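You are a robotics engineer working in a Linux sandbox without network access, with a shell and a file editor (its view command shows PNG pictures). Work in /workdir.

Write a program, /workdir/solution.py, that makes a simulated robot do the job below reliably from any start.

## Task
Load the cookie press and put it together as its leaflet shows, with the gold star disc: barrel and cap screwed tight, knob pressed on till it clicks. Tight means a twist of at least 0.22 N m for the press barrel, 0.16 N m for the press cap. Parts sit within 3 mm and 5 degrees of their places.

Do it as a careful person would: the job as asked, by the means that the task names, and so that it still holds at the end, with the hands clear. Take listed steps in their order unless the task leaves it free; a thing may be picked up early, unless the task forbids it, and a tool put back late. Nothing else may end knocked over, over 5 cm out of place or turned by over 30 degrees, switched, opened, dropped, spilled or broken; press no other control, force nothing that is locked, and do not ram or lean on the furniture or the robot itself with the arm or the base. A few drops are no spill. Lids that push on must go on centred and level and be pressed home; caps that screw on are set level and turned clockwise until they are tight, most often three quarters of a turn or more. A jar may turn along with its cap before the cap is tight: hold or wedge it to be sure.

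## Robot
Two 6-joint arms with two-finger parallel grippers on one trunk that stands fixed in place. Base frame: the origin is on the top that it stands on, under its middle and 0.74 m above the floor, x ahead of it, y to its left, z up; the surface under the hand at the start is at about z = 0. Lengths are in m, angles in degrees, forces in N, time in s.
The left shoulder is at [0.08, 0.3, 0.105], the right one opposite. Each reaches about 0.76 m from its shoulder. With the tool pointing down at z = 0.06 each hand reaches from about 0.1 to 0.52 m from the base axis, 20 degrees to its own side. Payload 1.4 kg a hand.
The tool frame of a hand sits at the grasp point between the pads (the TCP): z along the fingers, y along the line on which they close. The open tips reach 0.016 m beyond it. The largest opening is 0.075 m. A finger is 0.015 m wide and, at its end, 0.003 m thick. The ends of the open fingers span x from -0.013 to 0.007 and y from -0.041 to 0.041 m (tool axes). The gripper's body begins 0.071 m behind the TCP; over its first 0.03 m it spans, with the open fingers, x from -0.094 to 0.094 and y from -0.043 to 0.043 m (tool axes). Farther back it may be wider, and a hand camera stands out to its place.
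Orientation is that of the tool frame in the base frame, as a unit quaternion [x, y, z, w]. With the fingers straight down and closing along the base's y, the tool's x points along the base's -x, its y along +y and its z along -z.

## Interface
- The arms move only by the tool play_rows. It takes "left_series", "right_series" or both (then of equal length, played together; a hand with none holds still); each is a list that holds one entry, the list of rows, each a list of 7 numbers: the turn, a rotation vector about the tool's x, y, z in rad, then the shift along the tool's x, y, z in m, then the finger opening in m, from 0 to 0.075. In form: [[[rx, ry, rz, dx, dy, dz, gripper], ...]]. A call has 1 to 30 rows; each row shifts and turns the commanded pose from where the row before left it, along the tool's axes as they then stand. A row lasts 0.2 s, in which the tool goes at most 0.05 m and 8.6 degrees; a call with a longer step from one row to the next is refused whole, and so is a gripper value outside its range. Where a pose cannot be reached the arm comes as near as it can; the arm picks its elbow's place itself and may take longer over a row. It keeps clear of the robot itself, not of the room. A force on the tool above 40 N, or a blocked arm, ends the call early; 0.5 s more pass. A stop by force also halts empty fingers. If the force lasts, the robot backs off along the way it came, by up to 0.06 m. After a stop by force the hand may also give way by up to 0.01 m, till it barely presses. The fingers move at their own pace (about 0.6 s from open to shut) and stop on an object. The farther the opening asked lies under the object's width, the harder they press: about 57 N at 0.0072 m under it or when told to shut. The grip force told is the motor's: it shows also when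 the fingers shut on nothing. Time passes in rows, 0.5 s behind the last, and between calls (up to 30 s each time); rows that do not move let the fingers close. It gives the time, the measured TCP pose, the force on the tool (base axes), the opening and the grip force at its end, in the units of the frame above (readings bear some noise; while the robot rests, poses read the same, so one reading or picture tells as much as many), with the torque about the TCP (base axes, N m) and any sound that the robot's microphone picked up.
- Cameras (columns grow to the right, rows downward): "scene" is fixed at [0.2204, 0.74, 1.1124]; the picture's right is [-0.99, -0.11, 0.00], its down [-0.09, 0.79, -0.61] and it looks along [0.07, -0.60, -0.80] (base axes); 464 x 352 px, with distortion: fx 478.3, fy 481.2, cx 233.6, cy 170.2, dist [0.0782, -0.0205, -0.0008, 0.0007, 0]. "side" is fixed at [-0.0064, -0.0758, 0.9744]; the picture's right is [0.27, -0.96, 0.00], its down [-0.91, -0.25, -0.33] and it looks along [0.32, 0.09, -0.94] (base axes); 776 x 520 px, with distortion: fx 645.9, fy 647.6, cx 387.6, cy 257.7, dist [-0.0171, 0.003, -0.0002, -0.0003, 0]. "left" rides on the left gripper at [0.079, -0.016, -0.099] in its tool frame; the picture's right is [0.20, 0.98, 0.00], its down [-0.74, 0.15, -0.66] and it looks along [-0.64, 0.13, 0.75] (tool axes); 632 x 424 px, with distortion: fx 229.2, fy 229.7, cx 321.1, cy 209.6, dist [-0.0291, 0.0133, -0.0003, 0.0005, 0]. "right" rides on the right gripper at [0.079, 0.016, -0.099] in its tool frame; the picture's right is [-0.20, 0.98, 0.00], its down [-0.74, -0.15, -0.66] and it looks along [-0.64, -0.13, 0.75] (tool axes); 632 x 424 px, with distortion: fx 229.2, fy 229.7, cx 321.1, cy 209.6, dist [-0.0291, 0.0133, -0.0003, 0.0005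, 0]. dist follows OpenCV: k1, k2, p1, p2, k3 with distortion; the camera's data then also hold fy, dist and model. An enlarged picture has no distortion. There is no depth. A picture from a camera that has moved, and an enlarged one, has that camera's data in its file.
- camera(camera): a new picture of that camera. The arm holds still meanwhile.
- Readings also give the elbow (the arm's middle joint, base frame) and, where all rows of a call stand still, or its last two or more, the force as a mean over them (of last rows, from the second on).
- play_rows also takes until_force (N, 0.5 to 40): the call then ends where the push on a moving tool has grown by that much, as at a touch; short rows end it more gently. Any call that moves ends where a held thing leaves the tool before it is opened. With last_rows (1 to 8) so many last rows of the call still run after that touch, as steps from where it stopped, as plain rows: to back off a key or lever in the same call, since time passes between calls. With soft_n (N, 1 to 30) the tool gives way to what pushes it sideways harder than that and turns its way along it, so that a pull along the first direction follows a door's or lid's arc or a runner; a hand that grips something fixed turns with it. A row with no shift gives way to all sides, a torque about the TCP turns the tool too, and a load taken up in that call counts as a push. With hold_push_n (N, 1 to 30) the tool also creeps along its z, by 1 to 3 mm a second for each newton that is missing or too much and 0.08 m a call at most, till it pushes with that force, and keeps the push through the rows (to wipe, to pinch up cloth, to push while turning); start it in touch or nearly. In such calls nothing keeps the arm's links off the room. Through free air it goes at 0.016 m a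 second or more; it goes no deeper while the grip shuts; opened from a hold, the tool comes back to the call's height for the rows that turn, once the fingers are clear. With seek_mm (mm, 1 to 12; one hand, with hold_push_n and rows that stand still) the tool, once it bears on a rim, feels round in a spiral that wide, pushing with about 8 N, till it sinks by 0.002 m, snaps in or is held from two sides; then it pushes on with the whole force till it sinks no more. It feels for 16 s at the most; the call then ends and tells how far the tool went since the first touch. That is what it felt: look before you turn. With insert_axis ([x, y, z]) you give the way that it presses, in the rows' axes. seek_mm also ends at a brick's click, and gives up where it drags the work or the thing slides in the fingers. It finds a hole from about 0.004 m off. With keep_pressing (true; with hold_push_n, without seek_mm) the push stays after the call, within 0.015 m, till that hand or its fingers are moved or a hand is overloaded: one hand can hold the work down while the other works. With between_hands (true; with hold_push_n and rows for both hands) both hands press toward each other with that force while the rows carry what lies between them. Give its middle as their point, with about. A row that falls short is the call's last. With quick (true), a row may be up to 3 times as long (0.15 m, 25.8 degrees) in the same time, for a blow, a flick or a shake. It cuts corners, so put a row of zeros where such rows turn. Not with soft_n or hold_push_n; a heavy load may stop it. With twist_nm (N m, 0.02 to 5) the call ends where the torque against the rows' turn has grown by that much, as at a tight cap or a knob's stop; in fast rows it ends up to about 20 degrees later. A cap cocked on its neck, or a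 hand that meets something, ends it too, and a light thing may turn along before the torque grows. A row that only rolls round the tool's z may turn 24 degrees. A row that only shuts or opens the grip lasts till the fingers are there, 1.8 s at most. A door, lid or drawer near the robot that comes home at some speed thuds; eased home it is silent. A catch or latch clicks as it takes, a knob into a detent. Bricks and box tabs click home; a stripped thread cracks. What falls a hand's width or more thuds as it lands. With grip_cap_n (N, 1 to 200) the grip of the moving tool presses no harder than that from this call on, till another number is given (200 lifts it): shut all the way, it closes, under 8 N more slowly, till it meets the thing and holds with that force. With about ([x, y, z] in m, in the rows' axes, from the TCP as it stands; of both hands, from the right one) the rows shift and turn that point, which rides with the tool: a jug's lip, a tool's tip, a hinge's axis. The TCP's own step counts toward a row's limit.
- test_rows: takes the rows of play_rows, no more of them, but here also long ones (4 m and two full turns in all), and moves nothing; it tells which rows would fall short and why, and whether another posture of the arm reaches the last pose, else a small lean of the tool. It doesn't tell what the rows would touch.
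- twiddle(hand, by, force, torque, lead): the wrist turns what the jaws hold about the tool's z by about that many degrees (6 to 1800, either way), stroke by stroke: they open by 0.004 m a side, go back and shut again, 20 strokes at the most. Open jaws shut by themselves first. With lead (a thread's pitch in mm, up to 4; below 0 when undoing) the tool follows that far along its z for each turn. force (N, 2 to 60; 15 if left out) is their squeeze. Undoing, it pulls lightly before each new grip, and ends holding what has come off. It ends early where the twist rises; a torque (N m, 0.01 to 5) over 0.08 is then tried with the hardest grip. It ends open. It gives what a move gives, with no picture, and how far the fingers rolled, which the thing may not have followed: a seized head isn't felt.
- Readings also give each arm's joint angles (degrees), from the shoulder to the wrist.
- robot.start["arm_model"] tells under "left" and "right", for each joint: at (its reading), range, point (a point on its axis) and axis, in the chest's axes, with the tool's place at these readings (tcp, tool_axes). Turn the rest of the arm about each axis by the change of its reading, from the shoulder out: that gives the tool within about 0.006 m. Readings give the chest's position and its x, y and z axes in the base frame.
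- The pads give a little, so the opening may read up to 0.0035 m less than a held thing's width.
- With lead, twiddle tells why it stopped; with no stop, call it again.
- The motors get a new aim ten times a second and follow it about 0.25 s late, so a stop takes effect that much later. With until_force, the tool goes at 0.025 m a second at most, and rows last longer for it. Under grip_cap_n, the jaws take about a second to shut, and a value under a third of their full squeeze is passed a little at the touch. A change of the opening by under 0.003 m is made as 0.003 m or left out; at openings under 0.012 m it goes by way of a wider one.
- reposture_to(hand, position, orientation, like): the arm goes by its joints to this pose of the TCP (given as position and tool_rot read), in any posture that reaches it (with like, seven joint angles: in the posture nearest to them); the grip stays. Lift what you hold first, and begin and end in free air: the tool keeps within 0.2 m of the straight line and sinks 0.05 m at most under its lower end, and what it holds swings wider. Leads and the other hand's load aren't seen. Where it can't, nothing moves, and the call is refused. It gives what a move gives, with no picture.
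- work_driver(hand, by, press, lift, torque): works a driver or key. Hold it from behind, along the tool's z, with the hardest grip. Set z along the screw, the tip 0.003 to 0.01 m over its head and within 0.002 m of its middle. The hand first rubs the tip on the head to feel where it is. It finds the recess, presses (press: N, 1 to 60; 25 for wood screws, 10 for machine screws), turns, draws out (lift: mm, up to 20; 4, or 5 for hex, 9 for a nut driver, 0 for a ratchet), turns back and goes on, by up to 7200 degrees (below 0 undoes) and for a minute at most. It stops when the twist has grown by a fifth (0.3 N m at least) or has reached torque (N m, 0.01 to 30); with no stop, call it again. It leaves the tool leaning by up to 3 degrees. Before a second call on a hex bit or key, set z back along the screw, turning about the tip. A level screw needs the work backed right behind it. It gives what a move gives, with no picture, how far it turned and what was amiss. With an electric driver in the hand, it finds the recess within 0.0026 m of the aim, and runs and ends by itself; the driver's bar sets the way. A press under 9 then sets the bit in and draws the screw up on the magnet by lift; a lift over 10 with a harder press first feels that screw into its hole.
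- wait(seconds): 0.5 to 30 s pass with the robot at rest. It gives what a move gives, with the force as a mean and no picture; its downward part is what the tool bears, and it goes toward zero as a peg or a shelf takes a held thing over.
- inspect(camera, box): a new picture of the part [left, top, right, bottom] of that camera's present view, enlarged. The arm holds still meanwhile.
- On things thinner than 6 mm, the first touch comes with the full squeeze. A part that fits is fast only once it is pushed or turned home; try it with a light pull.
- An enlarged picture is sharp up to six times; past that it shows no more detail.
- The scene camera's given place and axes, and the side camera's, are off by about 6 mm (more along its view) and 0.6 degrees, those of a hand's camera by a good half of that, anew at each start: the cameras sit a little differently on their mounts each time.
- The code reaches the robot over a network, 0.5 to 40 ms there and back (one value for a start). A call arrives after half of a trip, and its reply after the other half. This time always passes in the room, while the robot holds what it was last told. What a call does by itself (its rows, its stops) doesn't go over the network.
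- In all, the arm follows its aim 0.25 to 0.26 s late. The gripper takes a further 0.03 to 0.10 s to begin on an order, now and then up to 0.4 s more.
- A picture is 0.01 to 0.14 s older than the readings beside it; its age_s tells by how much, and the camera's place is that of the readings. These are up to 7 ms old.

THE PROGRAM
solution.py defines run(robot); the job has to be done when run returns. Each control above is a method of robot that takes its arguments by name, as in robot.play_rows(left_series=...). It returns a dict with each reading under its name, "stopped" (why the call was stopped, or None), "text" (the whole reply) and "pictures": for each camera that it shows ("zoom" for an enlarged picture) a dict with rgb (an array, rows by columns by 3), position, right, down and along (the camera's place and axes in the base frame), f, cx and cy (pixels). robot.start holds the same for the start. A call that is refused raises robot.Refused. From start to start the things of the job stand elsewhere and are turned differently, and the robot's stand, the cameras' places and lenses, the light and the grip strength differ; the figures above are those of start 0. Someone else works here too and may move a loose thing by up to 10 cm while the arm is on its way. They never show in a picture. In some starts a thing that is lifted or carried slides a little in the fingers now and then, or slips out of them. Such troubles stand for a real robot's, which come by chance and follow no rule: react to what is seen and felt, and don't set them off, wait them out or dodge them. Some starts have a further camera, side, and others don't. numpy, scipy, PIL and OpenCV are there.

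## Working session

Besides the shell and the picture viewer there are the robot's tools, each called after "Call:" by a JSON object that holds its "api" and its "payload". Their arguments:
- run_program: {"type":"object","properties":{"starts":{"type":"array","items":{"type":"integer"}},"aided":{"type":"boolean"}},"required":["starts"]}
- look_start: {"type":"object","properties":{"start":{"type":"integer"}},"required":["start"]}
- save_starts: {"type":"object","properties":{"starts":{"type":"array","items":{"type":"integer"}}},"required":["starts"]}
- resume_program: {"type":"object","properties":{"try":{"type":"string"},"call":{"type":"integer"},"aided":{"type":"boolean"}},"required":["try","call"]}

Start 0 reads:
time: 0.0
left_position: [0.3975, 0.2971, 0.1102]
left_tool_rot: [0.0, 1.0, -0.001, -0.011]
left_ft_force: [-0.1, 0.4, -0.3]
left_wrist_torque: [0.01, -0.02, 0.0]
left_finger_gap: 0.0751
left_grasp_force: 0.2
left_joint angles: [0.4, 25.8, 0.0, 76.4, 79.0, 89.9, 0.4]
left_elbow: [0.195, 0.2991, 0.3429]
right_position: [0.3973, -0.2967, 0.1186]
right_tool_rot: [-0.003, 1.0, 0.002, -0.018]
right_ft_force: [-0.2, -0.5, -0.1]
right_wrist_torque: [-0.01, -0.01, 0.01]
right_finger_gap: 0.0751
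right_grasp_force: 0.0
right_joint angles: [0.4, 26.6, 0.0, 73.5, 82.0, 89.7, 0.1]
right_elbow: [0.1981, -0.2988, 0.3409]
chest position: [-0.0001, -0.0, 0.105]
chest axes: [[1.0, 0.0, 0.0], [0.0, 1.0, 0.0], [0.0, 0.0, 1.0]]
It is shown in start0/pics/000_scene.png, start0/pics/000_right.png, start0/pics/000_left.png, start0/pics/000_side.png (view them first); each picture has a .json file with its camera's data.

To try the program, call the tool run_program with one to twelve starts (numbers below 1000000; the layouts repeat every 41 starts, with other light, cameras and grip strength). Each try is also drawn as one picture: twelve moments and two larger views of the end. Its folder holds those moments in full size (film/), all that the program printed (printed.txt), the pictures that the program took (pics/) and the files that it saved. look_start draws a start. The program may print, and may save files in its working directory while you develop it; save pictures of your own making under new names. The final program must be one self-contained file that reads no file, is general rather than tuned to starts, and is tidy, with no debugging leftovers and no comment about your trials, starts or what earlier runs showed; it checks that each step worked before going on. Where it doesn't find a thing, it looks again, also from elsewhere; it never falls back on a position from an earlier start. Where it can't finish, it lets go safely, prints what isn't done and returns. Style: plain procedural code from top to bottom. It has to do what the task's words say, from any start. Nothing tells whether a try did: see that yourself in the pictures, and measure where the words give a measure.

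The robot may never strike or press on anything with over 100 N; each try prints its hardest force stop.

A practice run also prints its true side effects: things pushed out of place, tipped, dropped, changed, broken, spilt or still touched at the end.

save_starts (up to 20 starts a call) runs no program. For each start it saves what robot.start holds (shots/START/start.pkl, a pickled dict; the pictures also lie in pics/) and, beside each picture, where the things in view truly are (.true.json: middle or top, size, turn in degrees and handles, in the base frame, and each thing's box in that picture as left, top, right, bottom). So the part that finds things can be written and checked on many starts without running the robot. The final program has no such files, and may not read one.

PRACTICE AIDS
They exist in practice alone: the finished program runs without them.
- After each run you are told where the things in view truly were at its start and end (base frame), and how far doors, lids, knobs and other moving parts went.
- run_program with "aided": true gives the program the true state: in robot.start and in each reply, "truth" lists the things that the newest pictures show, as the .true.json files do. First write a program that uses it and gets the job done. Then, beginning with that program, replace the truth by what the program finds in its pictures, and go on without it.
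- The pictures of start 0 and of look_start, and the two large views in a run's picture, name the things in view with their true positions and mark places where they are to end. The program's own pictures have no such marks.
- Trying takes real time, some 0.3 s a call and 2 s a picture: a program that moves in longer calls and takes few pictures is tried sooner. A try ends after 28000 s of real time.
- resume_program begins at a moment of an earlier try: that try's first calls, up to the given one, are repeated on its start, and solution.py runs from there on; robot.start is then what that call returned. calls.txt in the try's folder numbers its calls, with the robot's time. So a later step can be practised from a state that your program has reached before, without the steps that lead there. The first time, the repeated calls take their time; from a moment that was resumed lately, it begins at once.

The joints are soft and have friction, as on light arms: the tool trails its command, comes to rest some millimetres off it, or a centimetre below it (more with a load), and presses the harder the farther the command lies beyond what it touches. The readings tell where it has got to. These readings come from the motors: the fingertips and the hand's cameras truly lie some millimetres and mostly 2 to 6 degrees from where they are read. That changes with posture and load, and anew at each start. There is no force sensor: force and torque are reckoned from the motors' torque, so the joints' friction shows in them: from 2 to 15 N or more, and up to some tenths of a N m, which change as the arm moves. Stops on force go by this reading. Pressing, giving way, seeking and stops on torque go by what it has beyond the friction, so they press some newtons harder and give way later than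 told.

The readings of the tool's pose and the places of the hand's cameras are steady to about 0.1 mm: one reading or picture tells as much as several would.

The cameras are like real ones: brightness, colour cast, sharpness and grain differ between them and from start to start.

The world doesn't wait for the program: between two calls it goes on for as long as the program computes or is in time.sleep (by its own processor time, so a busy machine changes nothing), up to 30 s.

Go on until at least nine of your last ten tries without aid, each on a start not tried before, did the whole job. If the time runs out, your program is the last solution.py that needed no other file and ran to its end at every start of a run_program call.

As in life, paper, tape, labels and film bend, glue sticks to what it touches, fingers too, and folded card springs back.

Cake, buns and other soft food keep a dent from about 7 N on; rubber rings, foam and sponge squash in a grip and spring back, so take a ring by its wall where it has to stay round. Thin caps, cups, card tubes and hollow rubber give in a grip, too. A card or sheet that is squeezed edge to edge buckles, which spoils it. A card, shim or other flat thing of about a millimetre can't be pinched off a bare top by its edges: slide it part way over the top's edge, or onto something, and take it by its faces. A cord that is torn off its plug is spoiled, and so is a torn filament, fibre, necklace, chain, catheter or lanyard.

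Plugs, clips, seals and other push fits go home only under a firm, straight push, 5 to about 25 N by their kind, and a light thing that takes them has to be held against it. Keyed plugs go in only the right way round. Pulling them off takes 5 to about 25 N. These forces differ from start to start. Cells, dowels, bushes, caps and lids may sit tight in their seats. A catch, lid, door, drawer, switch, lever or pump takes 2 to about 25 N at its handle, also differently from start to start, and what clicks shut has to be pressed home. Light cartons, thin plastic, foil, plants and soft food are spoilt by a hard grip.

```bash
cd /workdir; ls -laR . | head -50; for f in start0/pics/*.json; do echo $f; cat $f; echo; done; nproc; free -g; python3 -c "import numpy, scipy, cv2, PIL; print(numpy.__version__, scipy.__version__, cv2.__version__, PIL.__version__)"; python3 --version; pip list 2>/dev/null
```

```text
.:
total 16
drwxr-xr-x  4 agent agent 4096 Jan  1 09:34 .
drwxr-xr-x 22 root  root  4096 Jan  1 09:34 ..
drwxr-xr-x  2 agent agent 4096 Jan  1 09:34 pics
drwxr-xr-x  3 agent agent 4096 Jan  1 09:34 start0

./pics:
total 8
drwxr-xr-x 2 agent agent 4096 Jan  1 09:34 .
drwxr-xr-x 4 agent agent 4096 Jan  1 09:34 ..

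./start0:
total 12
drwxr-xr-x 3 agent agent 4096 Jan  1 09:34 .
drwxr-xr-x 4 agent agent 4096 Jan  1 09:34 ..
drwxr-xr-x 2 agent agent 4096 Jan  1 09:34 pics

./start0/pics:
total 1484
drwxr-xr-x 2 agent agent   4096 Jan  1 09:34 .
drwxr-xr-x 3 agent agent   4096 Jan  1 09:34 ..
-rw-r--r-- 1 agent agent    275 Jan  1  1970 000_left.json
-rw-r--r-- 1 agent agent 346501 Jan  1  1970 000_left.png
-rw-r--r-- 1 agent agent    280 Jan  1  1970 000_right.json
-rw-r--r-- 1 agent agent 355116 Jan  1  1970 000_right.png
-rw-r--r-- 1 agent agent    275 Jan  1  1970 000_scene.json
-rw-r--r-- 1 agent agent 255272 Jan  1  1970 000_scene.png
-rw-r--r-- 1 agent agent    278 Jan  1  1970 000_side.json
-rw-r--r-- 1 agent agent 531565 Jan  1  1970 000_side.png
start0/pics/000_left.json
{"position": [0.3214, 0.2805, 0.2108], "right": [-0.2041, 0.979, 0.0042], "down": [0.7535, 0.1545, 0.639], "along": [0.6249, 0.1336, -0.7692], "f": 229.2, "cx": 321.1, "cy": 209.6, "fy": 229.7, "dist": [-0.0291, 0.0133, -0.0003, 0.0005, 0], "model": "radial", "age_s": 0.044}
start0/pics/000_right.json
{"position": [0.3217, -0.2808, 0.2217], "right": [0.1964, 0.9805, -0.0012], "down": [0.7637, -0.1521, 0.6273], "along": [0.6149, -0.1242, -0.7787], "f": 229.2, "cx": 321.1, "cy": 209.6, "fy": 229.7, "dist": [-0.0291, 0.0133, -0.0003, 0.0005, 0], "model": "radial", "age_s": 0.045}
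start0/pics/000_scene.json
{"position": [0.2204, 0.74, 1.1124], "right": [-0.9942, -0.1079, 0.0], "down": [-0.0859, 0.7914, -0.6053], "along": [0.0653, -0.6017, -0.796], "f": 478.3, "cx": 233.6, "cy": 170.2, "fy": 481.2, "dist": [0.0782, -0.0205, -0.0008, 0.0007, 0], "model": "radial", "age_s": 0.104}
start0/pics/000_side.json
{"position": [-0.0064, -0.0758, 0.9744], "right": [0.2662, -0.9639, 0.0], "down": [-0.9084, -0.2509, -0.3344], "along": [0.3223, 0.089, -0.9424], "f": 645.9, "cx": 387.6, "cy": 257.7, "fy": 647.6, "dist": [-0.0171, 0.003, -0.0002, -0.0003, 0], "model": "radial", "age_s": 0.079}
2
               total        used        free      shared  buff/cache   available
Mem:               3           0           3           0           0           3
Swap:              0           0           0
2.3.5 1.16.1 4.12.0 12.3.0
Python 3.13.15
```

View /workdir/start0/pics/000_scene.png

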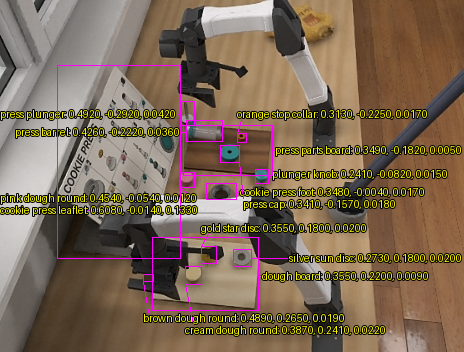

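View /workdir/start0/pics/000_side.png

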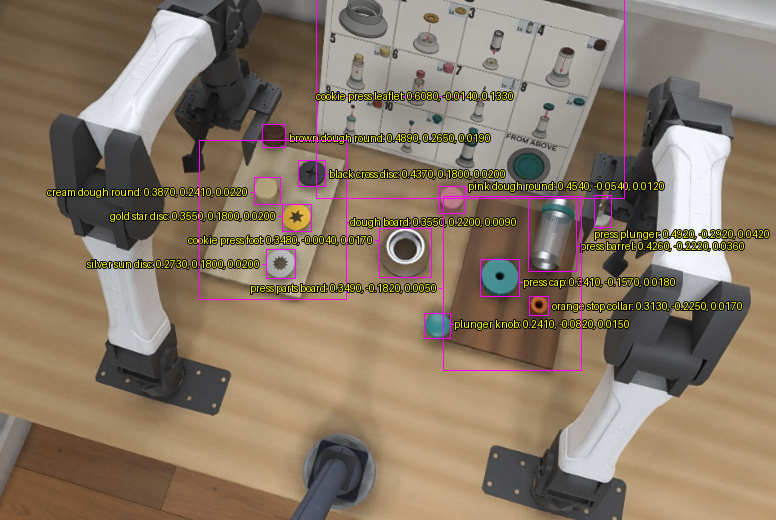

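View /workdir/start0/pics/000_left.png

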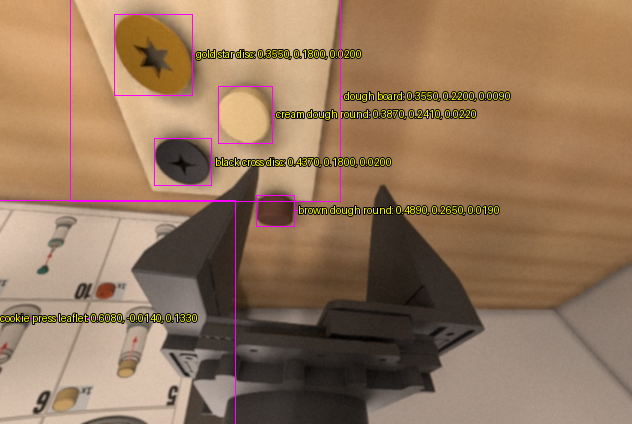

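View /workdir/start0/pics/000_right.png

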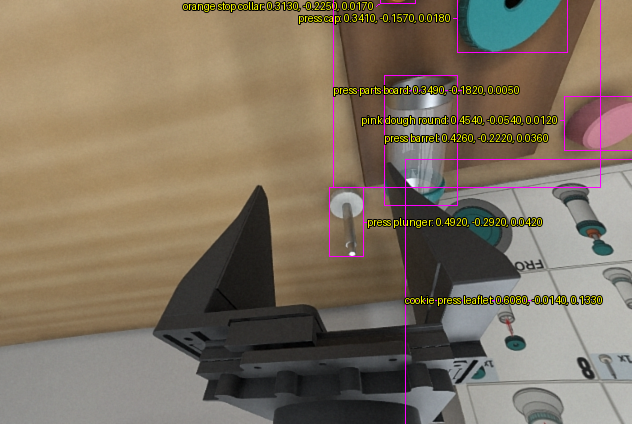

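Call:
{"api": "save_starts", "payload": {"starts": [0,1,2,3,4,5,6,7,8,9,10,11,12,13,14,15,16,17,18,19]}}

```text
shots/0: start.pkl, pics/000_scene.true.json, pics/000_right.true.json, pics/000_left.true.json, pics/000_side.true.json
shots/1: start.pkl, pics/000_scene.true.json, pics/000_right.true.json, pics/000_left.true.json, pics/000_side.true.json
shots/2: start.pkl, pics/000_scene.true.json, pics/000_right.true.json, pics/000_left.true.json, pics/000_side.true.json
shots/3: start.pkl, pics/000_scene.true.json, pics/000_right.true.json, pics/000_left.true.json, pics/000_side.true.json
shots/4: start.pkl, pics/000_scene.true.json, pics/000_right.true.json, pics/000_left.true.json, pics/000_side.true.json
shots/5: start.pkl, pics/000_scene.true.json, pics/000_right.true.json, pics/000_left.true.json, pics/000_side.true.json
shots/6: start.pkl, pics/000_scene.true.json, pics/000_right.true.json, pics/000_left.true.json, pics/000_side.true.json
shots/7: start.pkl, pics/000_scene.true.json, pics/000_right.true.json, pics/000_left.true.json, pics/000_side.true.json
shots/8: start.pkl, pics/000_scene.true.json, pics/000_right.true.json, pics/000_left.true.json, pics/000_side.true.json
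shots/9: start.pkl, pics/000_scene.true.json, pics/000_right.true.json, pics/000_left.true.json, pics/000_side.true.json
shots/10: start.pkl, pics/000_scene.true.json, pics/000_right.true.json, pics/000_left.true.json, pics/000_side.true.json
shots/11: start.pkl, pics/000_scene.true.json, pics/000_right.true.json, pics/000_left.true.json, pics/000_side.true.json
shots/12: start.pkl, pics/000_scene.true.json, pics/000_right.true.json, pics/000_left.true.json, pics/000_side.true.json
shots/13: start.pkl, pics/000_scene.true.json, pics/000_right.true.json, pics/000_left.true.json, pics/000_side.true.json
shots/14: start.pkl, pics/000_scene.true.json, pics/000_right.true.json, pics/000_left.true.json, pics/000_side.true.json
shots/15: start.pkl, pics/000_scene.true.json, pics/000_right.true.json, pics/000_left.true.json, pics/000_side.true.json
shots/16: start.pkl, pics/000_scene.true.json, pics/000_right.true.json, pics/000_left.true.json, pics/000_side.true.json
shots/17: start.pkl, pics/000_scene.true.json, pics/000_right.true.json, pics/000_left.true.json, pics/000_side.true.json
shots/18: start.pkl, pics/000_scene.true.json, pics/000_right.true.json, pics/000_left.true.json, pics/000_side.true.json
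shots/19: start.pkl, pics/000_scene.true.json, pics/000_right.true.json, pics/000_left.true.json, pics/000_side.true.json
```

```bash
cd /workdir; cat > solution.py <<'EOF'
def run(robot):
    print({k: v for k, v in robot.start.items() if k != "pictures"})
    print(dir(robot))
    r = robot.inspect(camera="side", box=[310, 0, 630, 200])
    print(r["text"])
    r = robot.inspect(camera="side", box=[310, 0, 470, 100])
    r = robot.inspect(camera="side", box=[470, 0, 630, 100])
    r = robot.inspect(camera="side", box=[310, 80, 470, 180])
    r = robot.inspect(camera="side", box=[460, 90, 620, 200])
    r = robot.inspect(camera="scene", box=[50, 60, 190, 260])
    r = robot.inspect(camera="side", box=[370, 180, 600, 370])
    r = robot.inspect(camera="side", box=[190, 120, 360, 300])
    print({k: (v if k != "pictures" else {a: {c: d for c, d in b.items() if c != "rgb"} for a, b in v.items()}) for k, v in r.items()})
EOF
```

```text
(no output)
```

Call:
{"api": "run_program", "payload": {"starts": [0], "aided": true}}

```text
start 0: the program ran to its end; ended at 0 s after 8 calls; force stops 0; side effects: none; picture: runs/002_start0/film.png
truly, at the start (base frame, m): cookie press foot middle [0.348, -0.004, 0.017], turned -41.0 degrees; gold star disc middle [0.355, 0.18, 0.02], turned -90.0 degrees; brown dough round middle [0.489, 0.265, 0.019], turned -69.0 degrees; cream dough round middle [0.387, 0.241, 0.022], turned -175.0 degrees; pink dough round middle [0.454, -0.054, 0.012], turned -29.0 degrees; press plunger middle [0.492, -0.292, 0.042], turned 124.0 degrees; orange stop collar middle [0.313, -0.225, 0.017], turned -96.0 degrees; press barrel middle [0.426, -0.222, 0.036], turned 176.0 degrees; press cap middle [0.341, -0.157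, 0.018], turned 19.0 degrees; plunger knob middle [0.241, -0.082, 0.015], turned 135.0 degrees; dough board middle [0.355, 0.22, 0.009], turned -90.0 degrees; black cross disc middle [0.437, 0.18, 0.02], turned -90.0 degrees; press parts board middle [0.349, -0.182, 0.005], turned -90.0 degrees; silver sun disc middle [0.273, 0.18, 0.02], turned -90.0 degrees; cookie press leaflet middle [0.608, -0.014, 0.133], turned -92.0 degrees
truly, at the end (base frame, m): cookie press foot middle [0.348, -0.004, 0.017], turned -41.0 degrees; gold star disc middle [0.355, 0.18, 0.02], turned -90.0 degrees; brown dough round middle [0.489, 0.265, 0.019], turned -69.0 degrees; cream dough round middle [0.387, 0.241, 0.022], turned -175.0 degrees; pink dough round middle [0.454, -0.054, 0.012], turned -29.0 degrees; press plunger middle [0.492, -0.292, 0.042], turned 124.0 degrees; orange stop collar middle [0.313, -0.225, 0.017], turned -96.0 degrees; press barrel middle [0.426, -0.222, 0.036], turned 176.0 degrees; press cap middle [0.341, -0.157, 0.018], turned 19.0 degrees; plunger knob middle [0.241, -0.082, 0.015], turned 135.0 degrees; dough board middle [0.355, 0.22, 0.009], turned -90.0 degrees; black cross disc middle [0.437, 0.18, 0.02], turned -90.0 degrees; press parts board middle [0.349, -0.182, 0.005], turned -90.0 degrees; silver sun disc middle [0.273, 0.18, 0.02], turned -90.0 degrees; cookie press leaflet middle [0.608, -0.014, 0.133], turned -92.0 degrees
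n f, cx and cy of its own': '', 'truth': [{'name': 'cookie press foot', 'centre': [0.348, -0.004, 0.017], 'size': [0.082, 0.082, 0.034], 'yaw': -41.0, 'tilt': 0, 'foot_top_z': [0.0, 0.034]}, {'name': 'gold star disc', 'centre': [0.355, 0.18, 0.02], 'size': [0.046, 0.046, 0.004], 'yaw': -90.0, 'tilt': 0, 'foot_top_z': [0.018, 0.022]}, {'name': 'brown dough round', 'centre': [0.489, 0.265, 0.019], 'size': [0.039, 0.039, 0.024], 'yaw': -69.0, 'tilt': 28, 'foot_top_z': [-0.004, 0.041]}, {'name': 'cream dough round', 'centre': [0.387, 0.241, 0.022], 'size': [0.039, 0.039, 0.024], 'yaw': -175.0, 'tilt': 0, 'foot_top_z': [0.01, 0.034]}, {'name': 'pink dough round', 'centre': [0.454, -0.054, 0.012], 'size': [0.039, 0.039, 0.024], 'yaw': -29.0, 'tilt': 0, 'foot_top_z': [0.0, 0.024]}, {'name': 'press plunger', 'centre': [0.492, -0.292, 0.042], 'size': [0.04, 0.04, 0.083], 'yaw': 124.0, 'tilt': 0, 'foot_top_z': [0.0, 0.083]}, {'name': 'orange stop collar', 'centre': [0.313, -0.225, 0.017], 'size': [0.026, 0.026, 0.014], 'yaw': -96.0, 'tilt': 0, 'foot_top_z': [0.01, 0.024]}, {'name': 'press barrel', 'centre': [0.426, -0.222, 0.036], 'size': [0.054, 0.054, 0.105], 'yaw': 176.0, 'tilt': 92, 'foot_top_z': [0.007, 0.064]}, {'name': 'press cap', 'centre': [0.341, -0.157, 0.018], 'size': [0.057, 0.057, 0.016], 'yaw': 19.0, 'tilt': 0, 'foot_top_z': [0.01, 0.026]}, {'name': 'plunger knob', 'centre': [0.241, -0.082, 0.015], 'size': [0.038, 0.038, 0.03], 'yaw': 135.0, 'tilt': 0, 'foot_top_z': [0.0, 0.03]}, {'name': 'dough board', 'centre': [0.355, 0.22, 0.009], 'size': [0.17, 0.25, 0.018], 'yaw': -90.0, 'tilt': 0, 'foot_top_z': [0.0, 0.018]}, {'name': 'black cross disc', 'centre': [0.437, 0.18, 0.02], 'size': [0.046, 0.046, 0.004], 'yaw': -90.0, 'tilt': 0, 'foot_top_z': [0.018, 0.022]}, {'name':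 'press parts board', 'centre': [0.349, -0.182, 0.005], 'size': [0.17, 0.25, 0.01], 'yaw': -90.0, 'tilt': 0, 'foot_top_z': [0.0, 0.01]}, {'name': 'silver sun disc', 'centre': [0.273, 0.18, 0.02], 'size': [0.046, 0.046, 0.004], 'yaw': -90.0, 'tilt': 0, 'foot_top_z': [0.018, 0.022]}, {'name': 'cookie press leaflet', 'centre': [0.608, -0.014, 0.133], 'size': [0.42, 0.193, 0.265], 'yaw': -92.0, 'tilt': 0, 'foot_top_z': [0.0, 0.265]}], 'pictures': {'zoom': {'position': array([-0.0064, -0.0758,  0.9744]), 'right': array([ 0.2662, -0.9639,  0.    ]), 'down': array([-0.9084, -0.2509, -0.3344]), 'along': array([ 0.3223,  0.089 , -0.9424]), 'f': 1865.5, 'cx': 713.6, 'cy': 397.3, 'age_s': 0.081}}}
```

```bash
cd /workdir; ls -R runs shots/0 | head -80; cat runs/002_start0/printed.txt | head -c 9000; cat runs/002_start0/calls.txt
```

```text
runs:
002_start0

runs/002_start0:
calls.txt
film
film.png
pics
printed.txt
solution.py

runs/002_start0/film:
00_0s.png
01_0s.png
02_0s.png
03_0s.png
04_0s.png
05_0s.png
06_0s.png
07_0s.png
08_0s.png
09_0s.png
10_0s.png
11_0s.png

runs/002_start0/pics:
000_left.json
000_left.png
000_right.json
000_right.png
000_scene.json
000_scene.png
000_side.json
000_side.png
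001_zoom.json
001_zoom.png
002_zoom.json
002_zoom.png
003_zoom.json
003_zoom.png
004_zoom.json
004_zoom.png
005_zoom.json
005_zoom.png
006_zoom.json
006_zoom.png
007_zoom.json
007_zoom.png
008_zoom.json
008_zoom.png

shots/0:
pics
start.pkl

shots/0/pics:
000_left.json
000_left.png
000_left.true.json
000_right.json
000_right.png
000_right.true.json
000_scene.json
000_scene.png
000_scene.true.json
000_side.json
000_side.png
000_side.true.json
{'stopped': None, 'text': 'time: 0.0\nleft_position: [0.3975, 0.2971, 0.1102]\nleft_tool_rot: [0.0, 1.0, -0.001, -0.011]\nleft_ft_force: [-0.1, 0.4, -0.3]\nleft_wrist_torque: [0.01, -0.02, 0.0]\nleft_finger_gap: 0.0751\nleft_grasp_force: 0.2\nleft_joint angles: [0.4, 25.8, 0.0, 76.4, 79.0, 89.9, 0.4]\nleft_elbow: [0.195, 0.2991, 0.3429]\nright_position: [0.3973, -0.2967, 0.1186]\nright_tool_rot: [-0.003, 1.0, 0.002, -0.018]\nright_ft_force: [-0.2, -0.5, -0.1]\nright_wrist_torque: [-0.01, -0.01, 0.01]\nright_finger_gap: 0.0751\nright_grasp_force: 0.0\nright_joint angles: [0.4, 26.6, 0.0, 73.5, 82.0, 89.7, 0.1]\nright_elbow: [0.1981, -0.2988, 0.3409]\nchest position: [-0.0001, -0.0, 0.105]\nchest axes: [[1.0, 0.0, 0.0], [0.0, 1.0, 0.0], [0.0, 0.0, 1.0]]', 'time': 0.0, 'left_position': [0.3975, 0.2971, 0.1102], 'left_tool_rot': [0.0, 1.0, -0.001, -0.011], 'left_ft_force': [-0.1, 0.4, -0.3], 'left_wrist_torque': [0.01, -0.02, 0.0], 'left_finger_gap': 0.0751, 'left_grasp_force': 0.2, 'left_joint angles': [0.4, 25.8, 0.0, 76.4, 79.0, 89.9, 0.4], 'left_elbow': [0.195, 0.2991, 0.3429], 'right_position': [0.3973, -0.2967, 0.1186], 'right_tool_rot': [-0.003, 1.0, 0.002, -0.018], 'right_ft_force': [-0.2, -0.5, -0.1], 'right_wrist_torque': [-0.01, -0.01, 0.01], 'right_finger_gap': 0.0751, 'right_grasp_force': 0.0, 'right_joint angles': [0.4, 26.6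, 0.0, 73.5, 82.0, 89.7, 0.1], 'right_elbow': [0.1981, -0.2988, 0.3409], 'chest position': [-0.0001, -0.0, 0.105], 'chest axes': [[1.0, 0.0, 0.0], [0.0, 1.0, 0.0], [0.0, 0.0, 1.0]], 'truth': [{'name': 'cookie press foot', 'centre': [0.348, -0.004, 0.017], 'size': [0.082, 0.082, 0.034], 'yaw': -41.0, 'tilt': 0, 'foot_top_z': [0.0, 0.034]}, {'name': 'gold star disc', 'centre': [0.355, 0.18, 0.02], 'size': [0.046, 0.046, 0.004], 'yaw': -90.0, 'tilt': 0, 'foot_top_z': [0.018, 0.022]}, {'name': 'brown dough round', 'centre': [0.489, 0.265, 0.019], 'size': [0.039, 0.039, 0.024], 'yaw': -69.0, 'tilt': 28, 'foot_top_z': [-0.004, 0.041]}, {'name': 'cream dough round', 'centre': [0.387, 0.241, 0.022], 'size': [0.039, 0.039, 0.024], 'yaw': -175.0, 'tilt': 0, 'foot_top_z': [0.01, 0.034]}, {'name': 'pink dough round', 'centre': [0.454, -0.054, 0.012], 'size': [0.039, 0.039, 0.024], 'yaw': -29.0, 'tilt': 0, 'foot_top_z': [0.0, 0.024]}, {'name': 'press plunger', 'centre': [0.492, -0.292, 0.042], 'size': [0.04, 0.04, 0.083], 'yaw': 124.0, 'tilt': 0, 'foot_top_z': [0.0, 0.083]}, {'name': 'orange stop collar', 'centre': [0.313, -0.225, 0.017], 'size': [0.026, 0.026, 0.014], 'yaw': -96.0, 'tilt': 0, 'foot_top_z': [0.01, 0.024]}, {'name': 'press barrel', 'centre': [0.426, -0.222, 0.036], 'size': [0.054, 0.054, 0.105], 'yaw': 176.0, 'tilt': 92, 'foot_top_z': [0.007, 0.064]}, {'name': 'press cap', 'centre': [0.341, -0.157, 0.018], 'size': [0.057, 0.057, 0.016], 'yaw': 19.0, 'tilt': 0, 'foot_top_z': [0.01, 0.026]}, {'name': 'plunger knob', 'centre': [0.241, -0.082, 0.015], 'size': [0.038, 0.038, 0.03], 'yaw': 135.0, 'tilt': 0, 'foot_top_z': [0.0, 0.03]}, {'name': 'dough board', 'centre': [0.355, 0.22, 0.009], 'size': [0.17, 0.25, 0.018], 'yaw': -90.0, 'tilt': 0, 'foot_top_z': [0.0, 0.018]}, {'name':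 'black cross disc', 'centre': [0.437, 0.18, 0.02], 'size': [0.046, 0.046, 0.004], 'yaw': -90.0, 'tilt': 0, 'foot_top_z': [0.018, 0.022]}, {'name': 'press parts board', 'centre': [0.349, -0.182, 0.005], 'size': [0.17, 0.25, 0.01], 'yaw': -90.0, 'tilt': 0, 'foot_top_z': [0.0, 0.01]}, {'name': 'silver sun disc', 'centre': [0.273, 0.18, 0.02], 'size': [0.046, 0.046, 0.004], 'yaw': -90.0, 'tilt': 0, 'foot_top_z': [0.018, 0.022]}, {'name': 'cookie press leaflet', 'centre': [0.608, -0.014, 0.133], 'size': [0.42, 0.193, 0.265], 'yaw': -92.0, 'tilt': 0, 'foot_top_z': [0.0, 0.265]}], 'arm_model': {'left': {'at': [0.4, 25.78, 0.0, 76.45, 79.05, 89.92, 0.43], 'range': [[-148.0, 173.0], [-88.0, 118.0], [0.0, 0.0], [2.0, 175.0], [-88.0, 88.0], [2.0, 178.0], [-118.0, 118.0]], 'point': [[0.06, 0.3, -0.0409], [0.08, 0.2998, 0.0], [0.08, 0.2998, 0.0], [0.1948, 0.299, 0.2378], [0.447, 0.2973, 0.2445], [0.4848, 0.2971, 0.1697], [0.4445, 0.2973, 0.1352]], 'axis': [[0.0, 0.0, -1.0], [0.0069, 1.0, 0.0], [0.0, 0.0, 0.0], [0.0069, 1.0, 0.0], [0.0069, 1.0, 0.0], [0.9997, -0.0069, -0.0222], [0.0222, 0.0013, 0.9998]], 'slides': [False, False, False, False, False, False, False], 'tcp': [0.3976, 0.2971, 0.0053], 'tool_axes': [[-0.9998, -0.0007, 0.0222], [-0.0007, 1.0, -0.0013], [-0.0222, -0.0013, -0.9998]]}, 'right': {'at': [0.4, 26.64, 0.0, 73.47, 81.98, 89.67, 0.05], 'range': [[-148.0, 173.0], [-88.0, 118.0], [0.0, 0.0], [2.0, 175.0], [-88.0, 88.0], [2.0, 178.0], [-118.0, 118.0]], 'point': [[0.06, -0.3, -0.0409], [0.08, -0.2998, 0.0], [0.08, -0.2998, 0.0], [0.1984, -0.299, 0.236], [0.4501, -0.2973, 0.2521], [0.4869, -0.297, 0.1767], [0.4461, -0.2971, 0.1428]], 'axis': [[0.0, 0.0, 1.0], [-0.0069, 1.0, 0.0], [0.0, 0.0, 0.0], [-0.0069, 1.0, 0.0], [-0.0069, 1.0, 0.0], [-0.9993, -0.0069, 0.0365], [-0.0365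, 0.0055, -0.9993]], 'slides': [False, False, False, False, False, False, False], 'tcp': [0.3974, -0.2967, 0.0135], 'tool_axes': [[-0.9993, -0.0061, 0.0365], [-0.0059, 1.0, 0.0057], [-0.0365, 0.0055, -0.9993]]}}}
['Refused', '__class__', '__copy__', '__deepcopy__', '__delattr__', '__dict__', '__dir__', '__doc__', '__eq__', '__firstlineno__', '__format__', '__ge__', '__getattr__', '__getattribute__', '__getstate__', '__gt__', '__hash__', '__init__', '__init_subclass__', '__le__', '__lt__', '__module__', '__ne__', '__new__', '__reduce__', '__reduce_ex__', '__repr__', '__setattr__', '__sizeof__', '__static_attributes__', '__str__', '__subclasshook__', '__weakref__', '_answer', '_n', 'start']
2.41 times; it has an f, cx and cy of its own
{'stopped': None, 'text': '2.89 times; it has an f, cx and cy of its own', '2.89 times; it has an f, cx and cy of its own': '', 'truth': [{'name': 'cookie press foot', 'centre': [0.348, -0.004, 0.017], 'size': [0.082, 0.082, 0.034], 'yaw': -41.0, 'tilt': 0, 'foot_top_z': [0.0, 0.034]}, {'name': 'gold star disc', 'centre': [0.355, 0.18, 0.02], 'size': [0.046, 0.046, 0.004], 'yaw': -90.0, 'tilt': 0, 'foot_top_z': [0.018, 0.022]}, {'name': 'brown dough round', 'centre': [0.489, 0.265, 0.019], 'size': [0.039, 0.039, 0.024], 'yaw': -69.0, 'tilt': 28, 'foot_top_z': [-0.004, 0.041]}, {'name': 'cream dough round', 'centre': [0.387, 0.241, 0.022], 'size': [0.039, 0.039, 0.024], 'yaw': -175.0, 'tilt': 0, 'foot_top_z': [0.01, 0.034]}, {'name': 'pink dough round', 'centre': [0.454, -0.054, 0.012], 'size': [0.039, 0.039, 0.024], 'yaw': -29.0, 'tilt': 0, 'foot_top_z': [0.0, 0.024]}, {'name': 'press plunger', 'centre': [0.492, -0.292, 0.042], 'size': [0.04, 0.04, 0.083], 'yaw': 124.0, 'tilt': 0, 'foot_top_z': [0.0, 0.083]}, {'name': 'orange stop collar', 'centre':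 [0.313, -0.225, 0.017], 'size': [0.026, 0.026, 0.014], 'yaw': -96.0, 'tilt': 0, 'foot_top_z': [0.01, 0.024]}, {'name': 'press barrel', 'centre': [0.426, -0.222, 0.036], 'size': [0.054, 0.054, 0.105], 'yaw': 176.0, 'tilt': 92, 'foot_top_z': [0.007, 0.064]}, {'name': 'press cap', 'centre': [0.341, -0.157, 0.018], 'size': [0.057, 0.057, 0.016], 'yaw': 19.0, 'tilt': 0, 'foot_top_z': [0.01, 0.026]}, {'name': 'plunger knob', 'centre': [0.241, -0.082, 0.015], 'size': [0.038, 0.038, 0.03], 'yaw': 135.0, 'tilt': 0, 'foot_top_z': [0.0, 0.03]}, {'name': 'dough board', 'centre': [0.355, 0.22, 0.009], 'size': [0.17, 0.25, 0.018], 'yaw': -90.0, 'tilt': 0, 'foot_top_z': [0.0, 0.018]}, {'name': 'black cross disc', 'centre': [0.437, 0.18, 0.02], 'size': [0.046, 0.046, 0.004], 'yaw': -90.0, 'tilt': 0, 'foot_top_z': [0.018, 0.022]}, {'name': 'press parts board', 'centre': [0.349, -0.182, 0.005], 'size': [0.17, 0.25, 0.01], 'yaw': -90.0, 'tilt': 0, 'foot_top_z': [0.0, 0.01]}, {'name': 'silver sun disc', 'centre': [0.273, 0.18, 0.02], 'size': [0.046, 0.046, 0.004], 'yaw': -90.0, 'tilt': 0, 'foot_top_z': [0.018, 0.022]}, {'name': 'cookie press leaflet', 'centre': [0.608, -0.014, 0.133], 'size': [0.42, 0.193, 0.265], 'yaw': -92.0, 'tilt': 0, 'foot_top_z': [0.0, 0.265]}], 'pictures': {'zoom': {'position': array([-0.0064, -0.0758,  0.9744]), 'right': array([ 0.2662, -0.9639,  0.    ]), 'down': array([-0.9084, -0.2509, -0.3344]), 'along': array([ 0.3223,  0.089 , -0.9424]), 'f': 1865.5, 'cx': 713.6, 'cy': 397.3, 'age_s': 0.081}}}
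1 0.1 s inspect
2 0.1 s inspect
3 0.1 s inspect
4 0.1 s inspect
5 0.2 s inspect
6 0.2 s inspect
7 0.2 s inspect
8 0.3 s inspect
```

View /workdir/runs/002_start0/film.png

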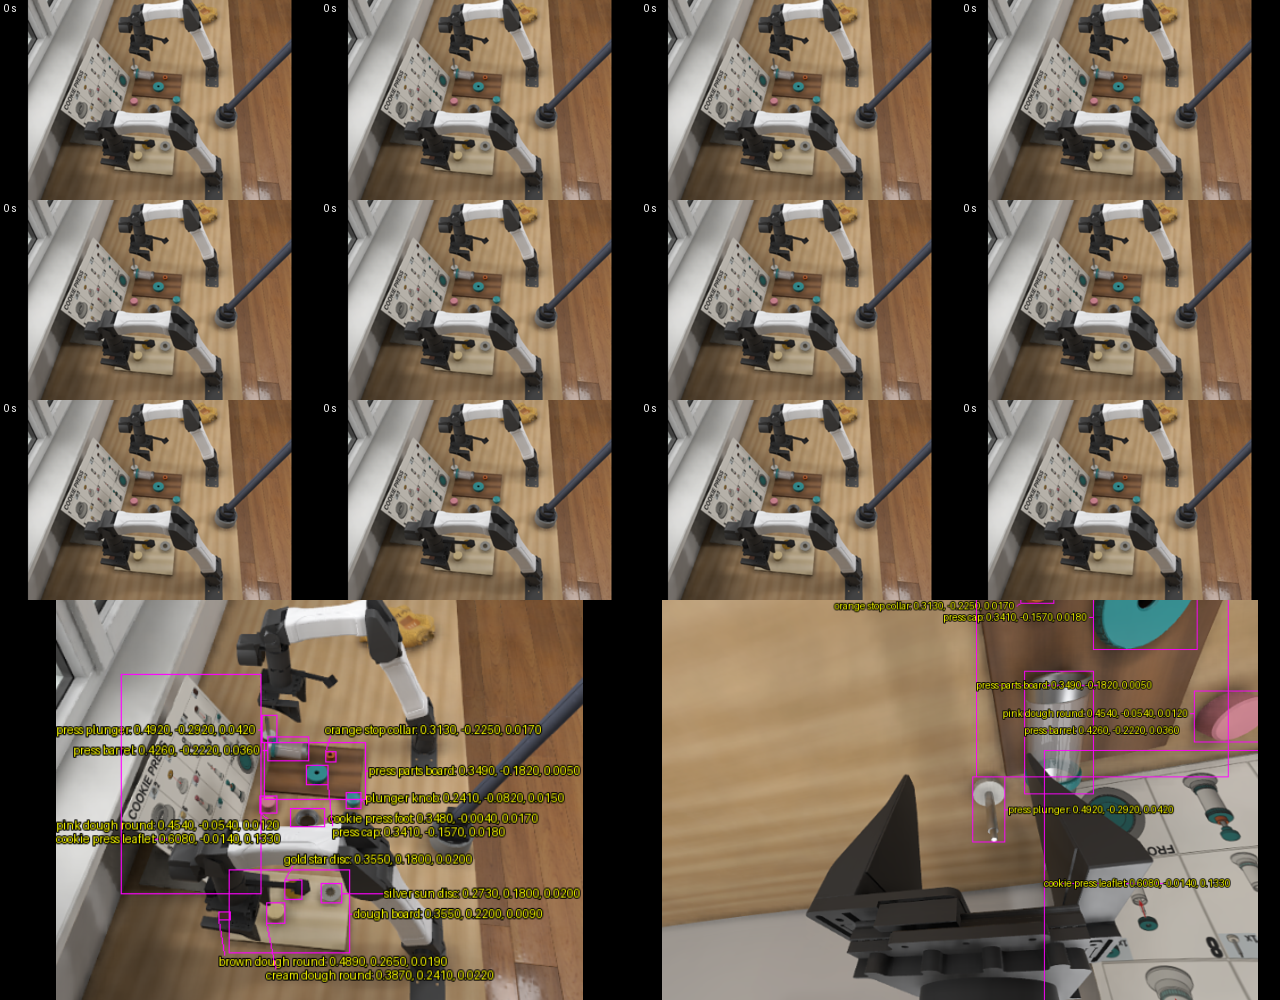

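View /workdir/runs/002_start0/pics/001_zoom.png

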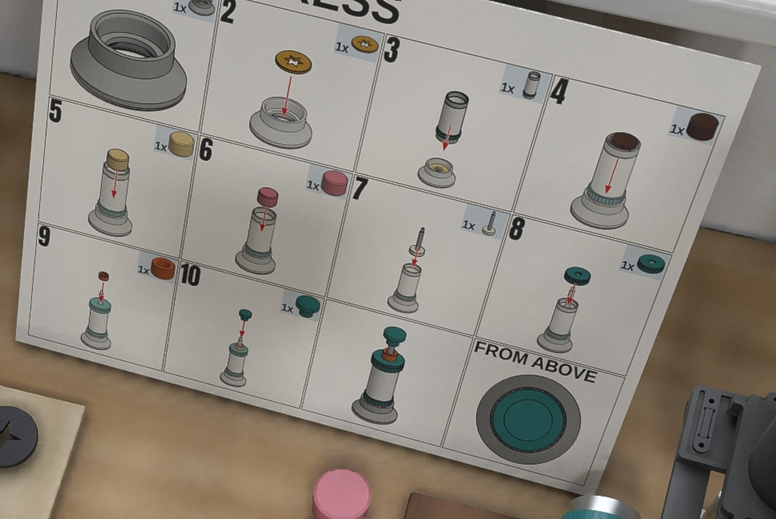

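View /workdir/runs/002_start0/pics/007_zoom.png

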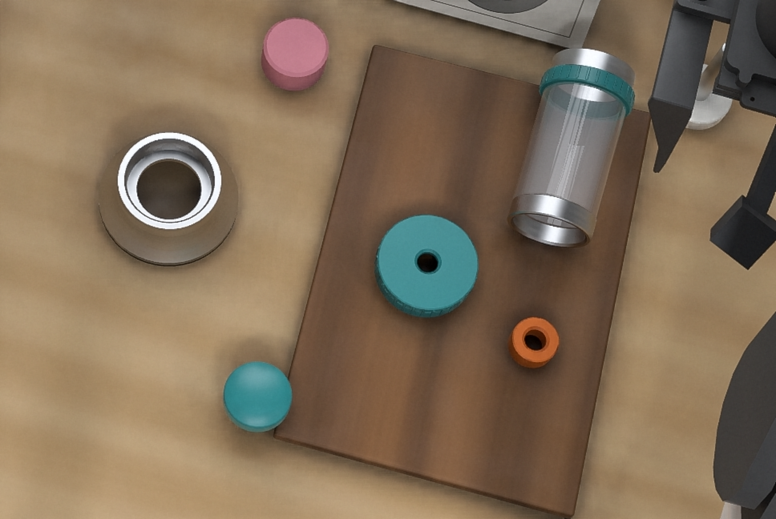

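View /workdir/runs/002_start0/pics/008_zoom.png

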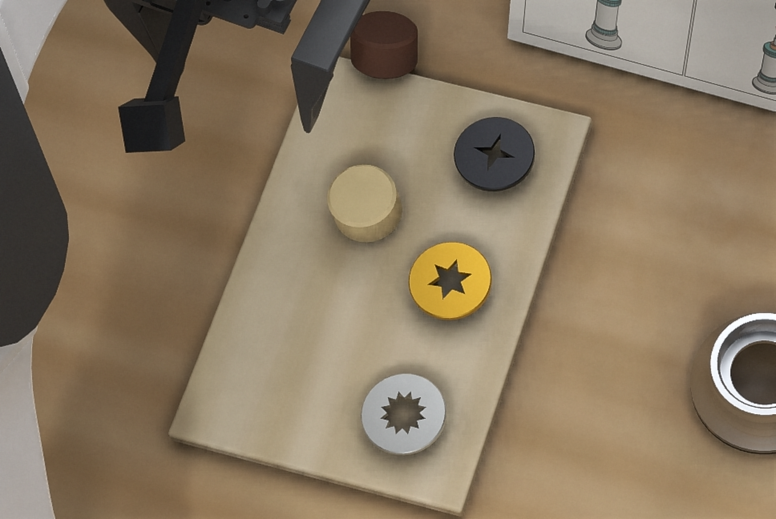

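Call:
{"api": "save_starts", "payload": {"starts": [20,21,22,23,24,25,26,27,28,29,30]}}

```text
shots/20: start.pkl, pics/000_scene.true.json, pics/000_right.true.json, pics/000_left.true.json, pics/000_side.true.json
shots/21: start.pkl, pics/000_scene.true.json, pics/000_right.true.json, pics/000_left.true.json, pics/000_side.true.json
shots/22: start.pkl, pics/000_scene.true.json, pics/000_right.true.json, pics/000_left.true.json, pics/000_side.true.json
shots/23: start.pkl, pics/000_scene.true.json, pics/000_right.true.json, pics/000_left.true.json, pics/000_side.true.json
shots/24: start.pkl, pics/000_scene.true.json, pics/000_right.true.json, pics/000_left.true.json, pics/000_side.true.json
shots/25: start.pkl, pics/000_scene.true.json, pics/000_right.true.json, pics/000_left.true.json, pics/000_side.true.json
shots/26: start.pkl, pics/000_scene.true.json, pics/000_right.true.json, pics/000_left.true.json, pics/000_side.true.json
shots/27: start.pkl, pics/000_scene.true.json, pics/000_right.true.json, pics/000_left.true.json, pics/000_side.true.json
shots/28: start.pkl, pics/000_scene.true.json, pics/000_right.true.json, pics/000_left.true.json, pics/000_side.true.json
shots/29: start.pkl, pics/000_scene.true.json, pics/000_right.true.json, pics/000_left.true.json, pics/000_side.true.json
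shots/30: start.pkl, pics/000_scene.true.json, pics/000_right.true.json, pics/000_left.true.json, pics/000_side.true.json
```

```bash
cd /workdir; cat shots/0/pics/000_left.true.json | head -c 700; echo; cat > tab.py <<'EOF'
import json,glob,pickle
import numpy as np
T={}
for s in range(31):
    d={}
    for f in glob.glob(f'shots/{s}/pics/*.true.json'):
        j=json.load(open(f))
        for t in (j if isinstance(j,list) else j['things']):
            d[t['name']]=t
    T[s]=d
names=sorted({n for d in T.values() for n in d})
print(names)
for n in names:
    print(n, {tuple(T[s][n]['size']) for s in T if n in T[s]}, 'missing',[s for s in T if n not in T[s]])
pickle.dump(T,open('truth.pkl','wb'))
EOF
python3 tab.py
```

```text
{"time_s": 0.0, "things": [{"name": "cookie press foot", "centre": [0.348, -0.004, 0.017], "size": [0.082, 0.082, 0.034], "yaw": -41.0, "tilt": 0, "foot_top_z": [0.0, 0.034]}, {"name": "gold star disc", "centre": [0.355, 0.18, 0.02], "size": [0.046, 0.046, 0.004], "yaw": -90.0, "tilt": 0, "foot_top_z": [0.018, 0.022], "box": [114, 14, 192, 95]}, {"name": "brown dough round", "centre": [0.489, 0.265, 0.019], "size": [0.039, 0.039, 0.024], "yaw": -69.0, "tilt": 28, "foot_top_z": [-0.004, 0.041], "box": [256, 195, 294, 226]}, {"name": "cream dough round", "centre": [0.387, 0.241, 0.022], "size": [0.039, 0.039, 0.024], "yaw": -175.0, "tilt": 0, "foot_top_z": [0.01, 0.034], "box": [218, 86, 272, 
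['black cross disc', 'brown dough round', 'cookie press foot', 'cookie press leaflet', 'cream dough round', 'dough board', 'gold star disc', 'orange stop collar', 'pink dough round', 'plunger knob', 'press barrel', 'press cap', 'press parts board', 'press plunger', 'silver sun disc', 'yellow t-shirt']
black cross disc {(0.046, 0.046, 0.004)} missing []
brown dough round {(0.039, 0.039, 0.024)} missing []
cookie press foot {(0.082, 0.082, 0.034)} missing []
cookie press leaflet {(0.42, 0.193, 0.265)} missing [23]
cream dough round {(0.039, 0.039, 0.024)} missing []
dough board {(0.17, 0.25, 0.018)} missing []
gold star disc {(0.046, 0.046, 0.004)} missing []
orange stop collar {(0.026, 0.026, 0.014)} missing []
pink dough round {(0.039, 0.039, 0.024)} missing []
plunger knob {(0.038, 0.038, 0.03)} missing [7]
press barrel {(0.054, 0.054, 0.105)} missing []
press cap {(0.057, 0.057, 0.016)} missing []
press parts board {(0.17, 0.25, 0.01)} missing []
press plunger {(0.04, 0.04, 0.083)} missing []
silver sun disc {(0.046, 0.046, 0.004)} missing []Traceback (most recent call last):
  File "/workdir/tab.py", line 14, in <module>
    print(n, {tuple(T[s][n]['size']) for s in T if n in T[s]}, 'missing',[s for s in T if n not in T[s]])
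                    ~~~~~~~^^^^^^^^
KeyError: 'size'
```

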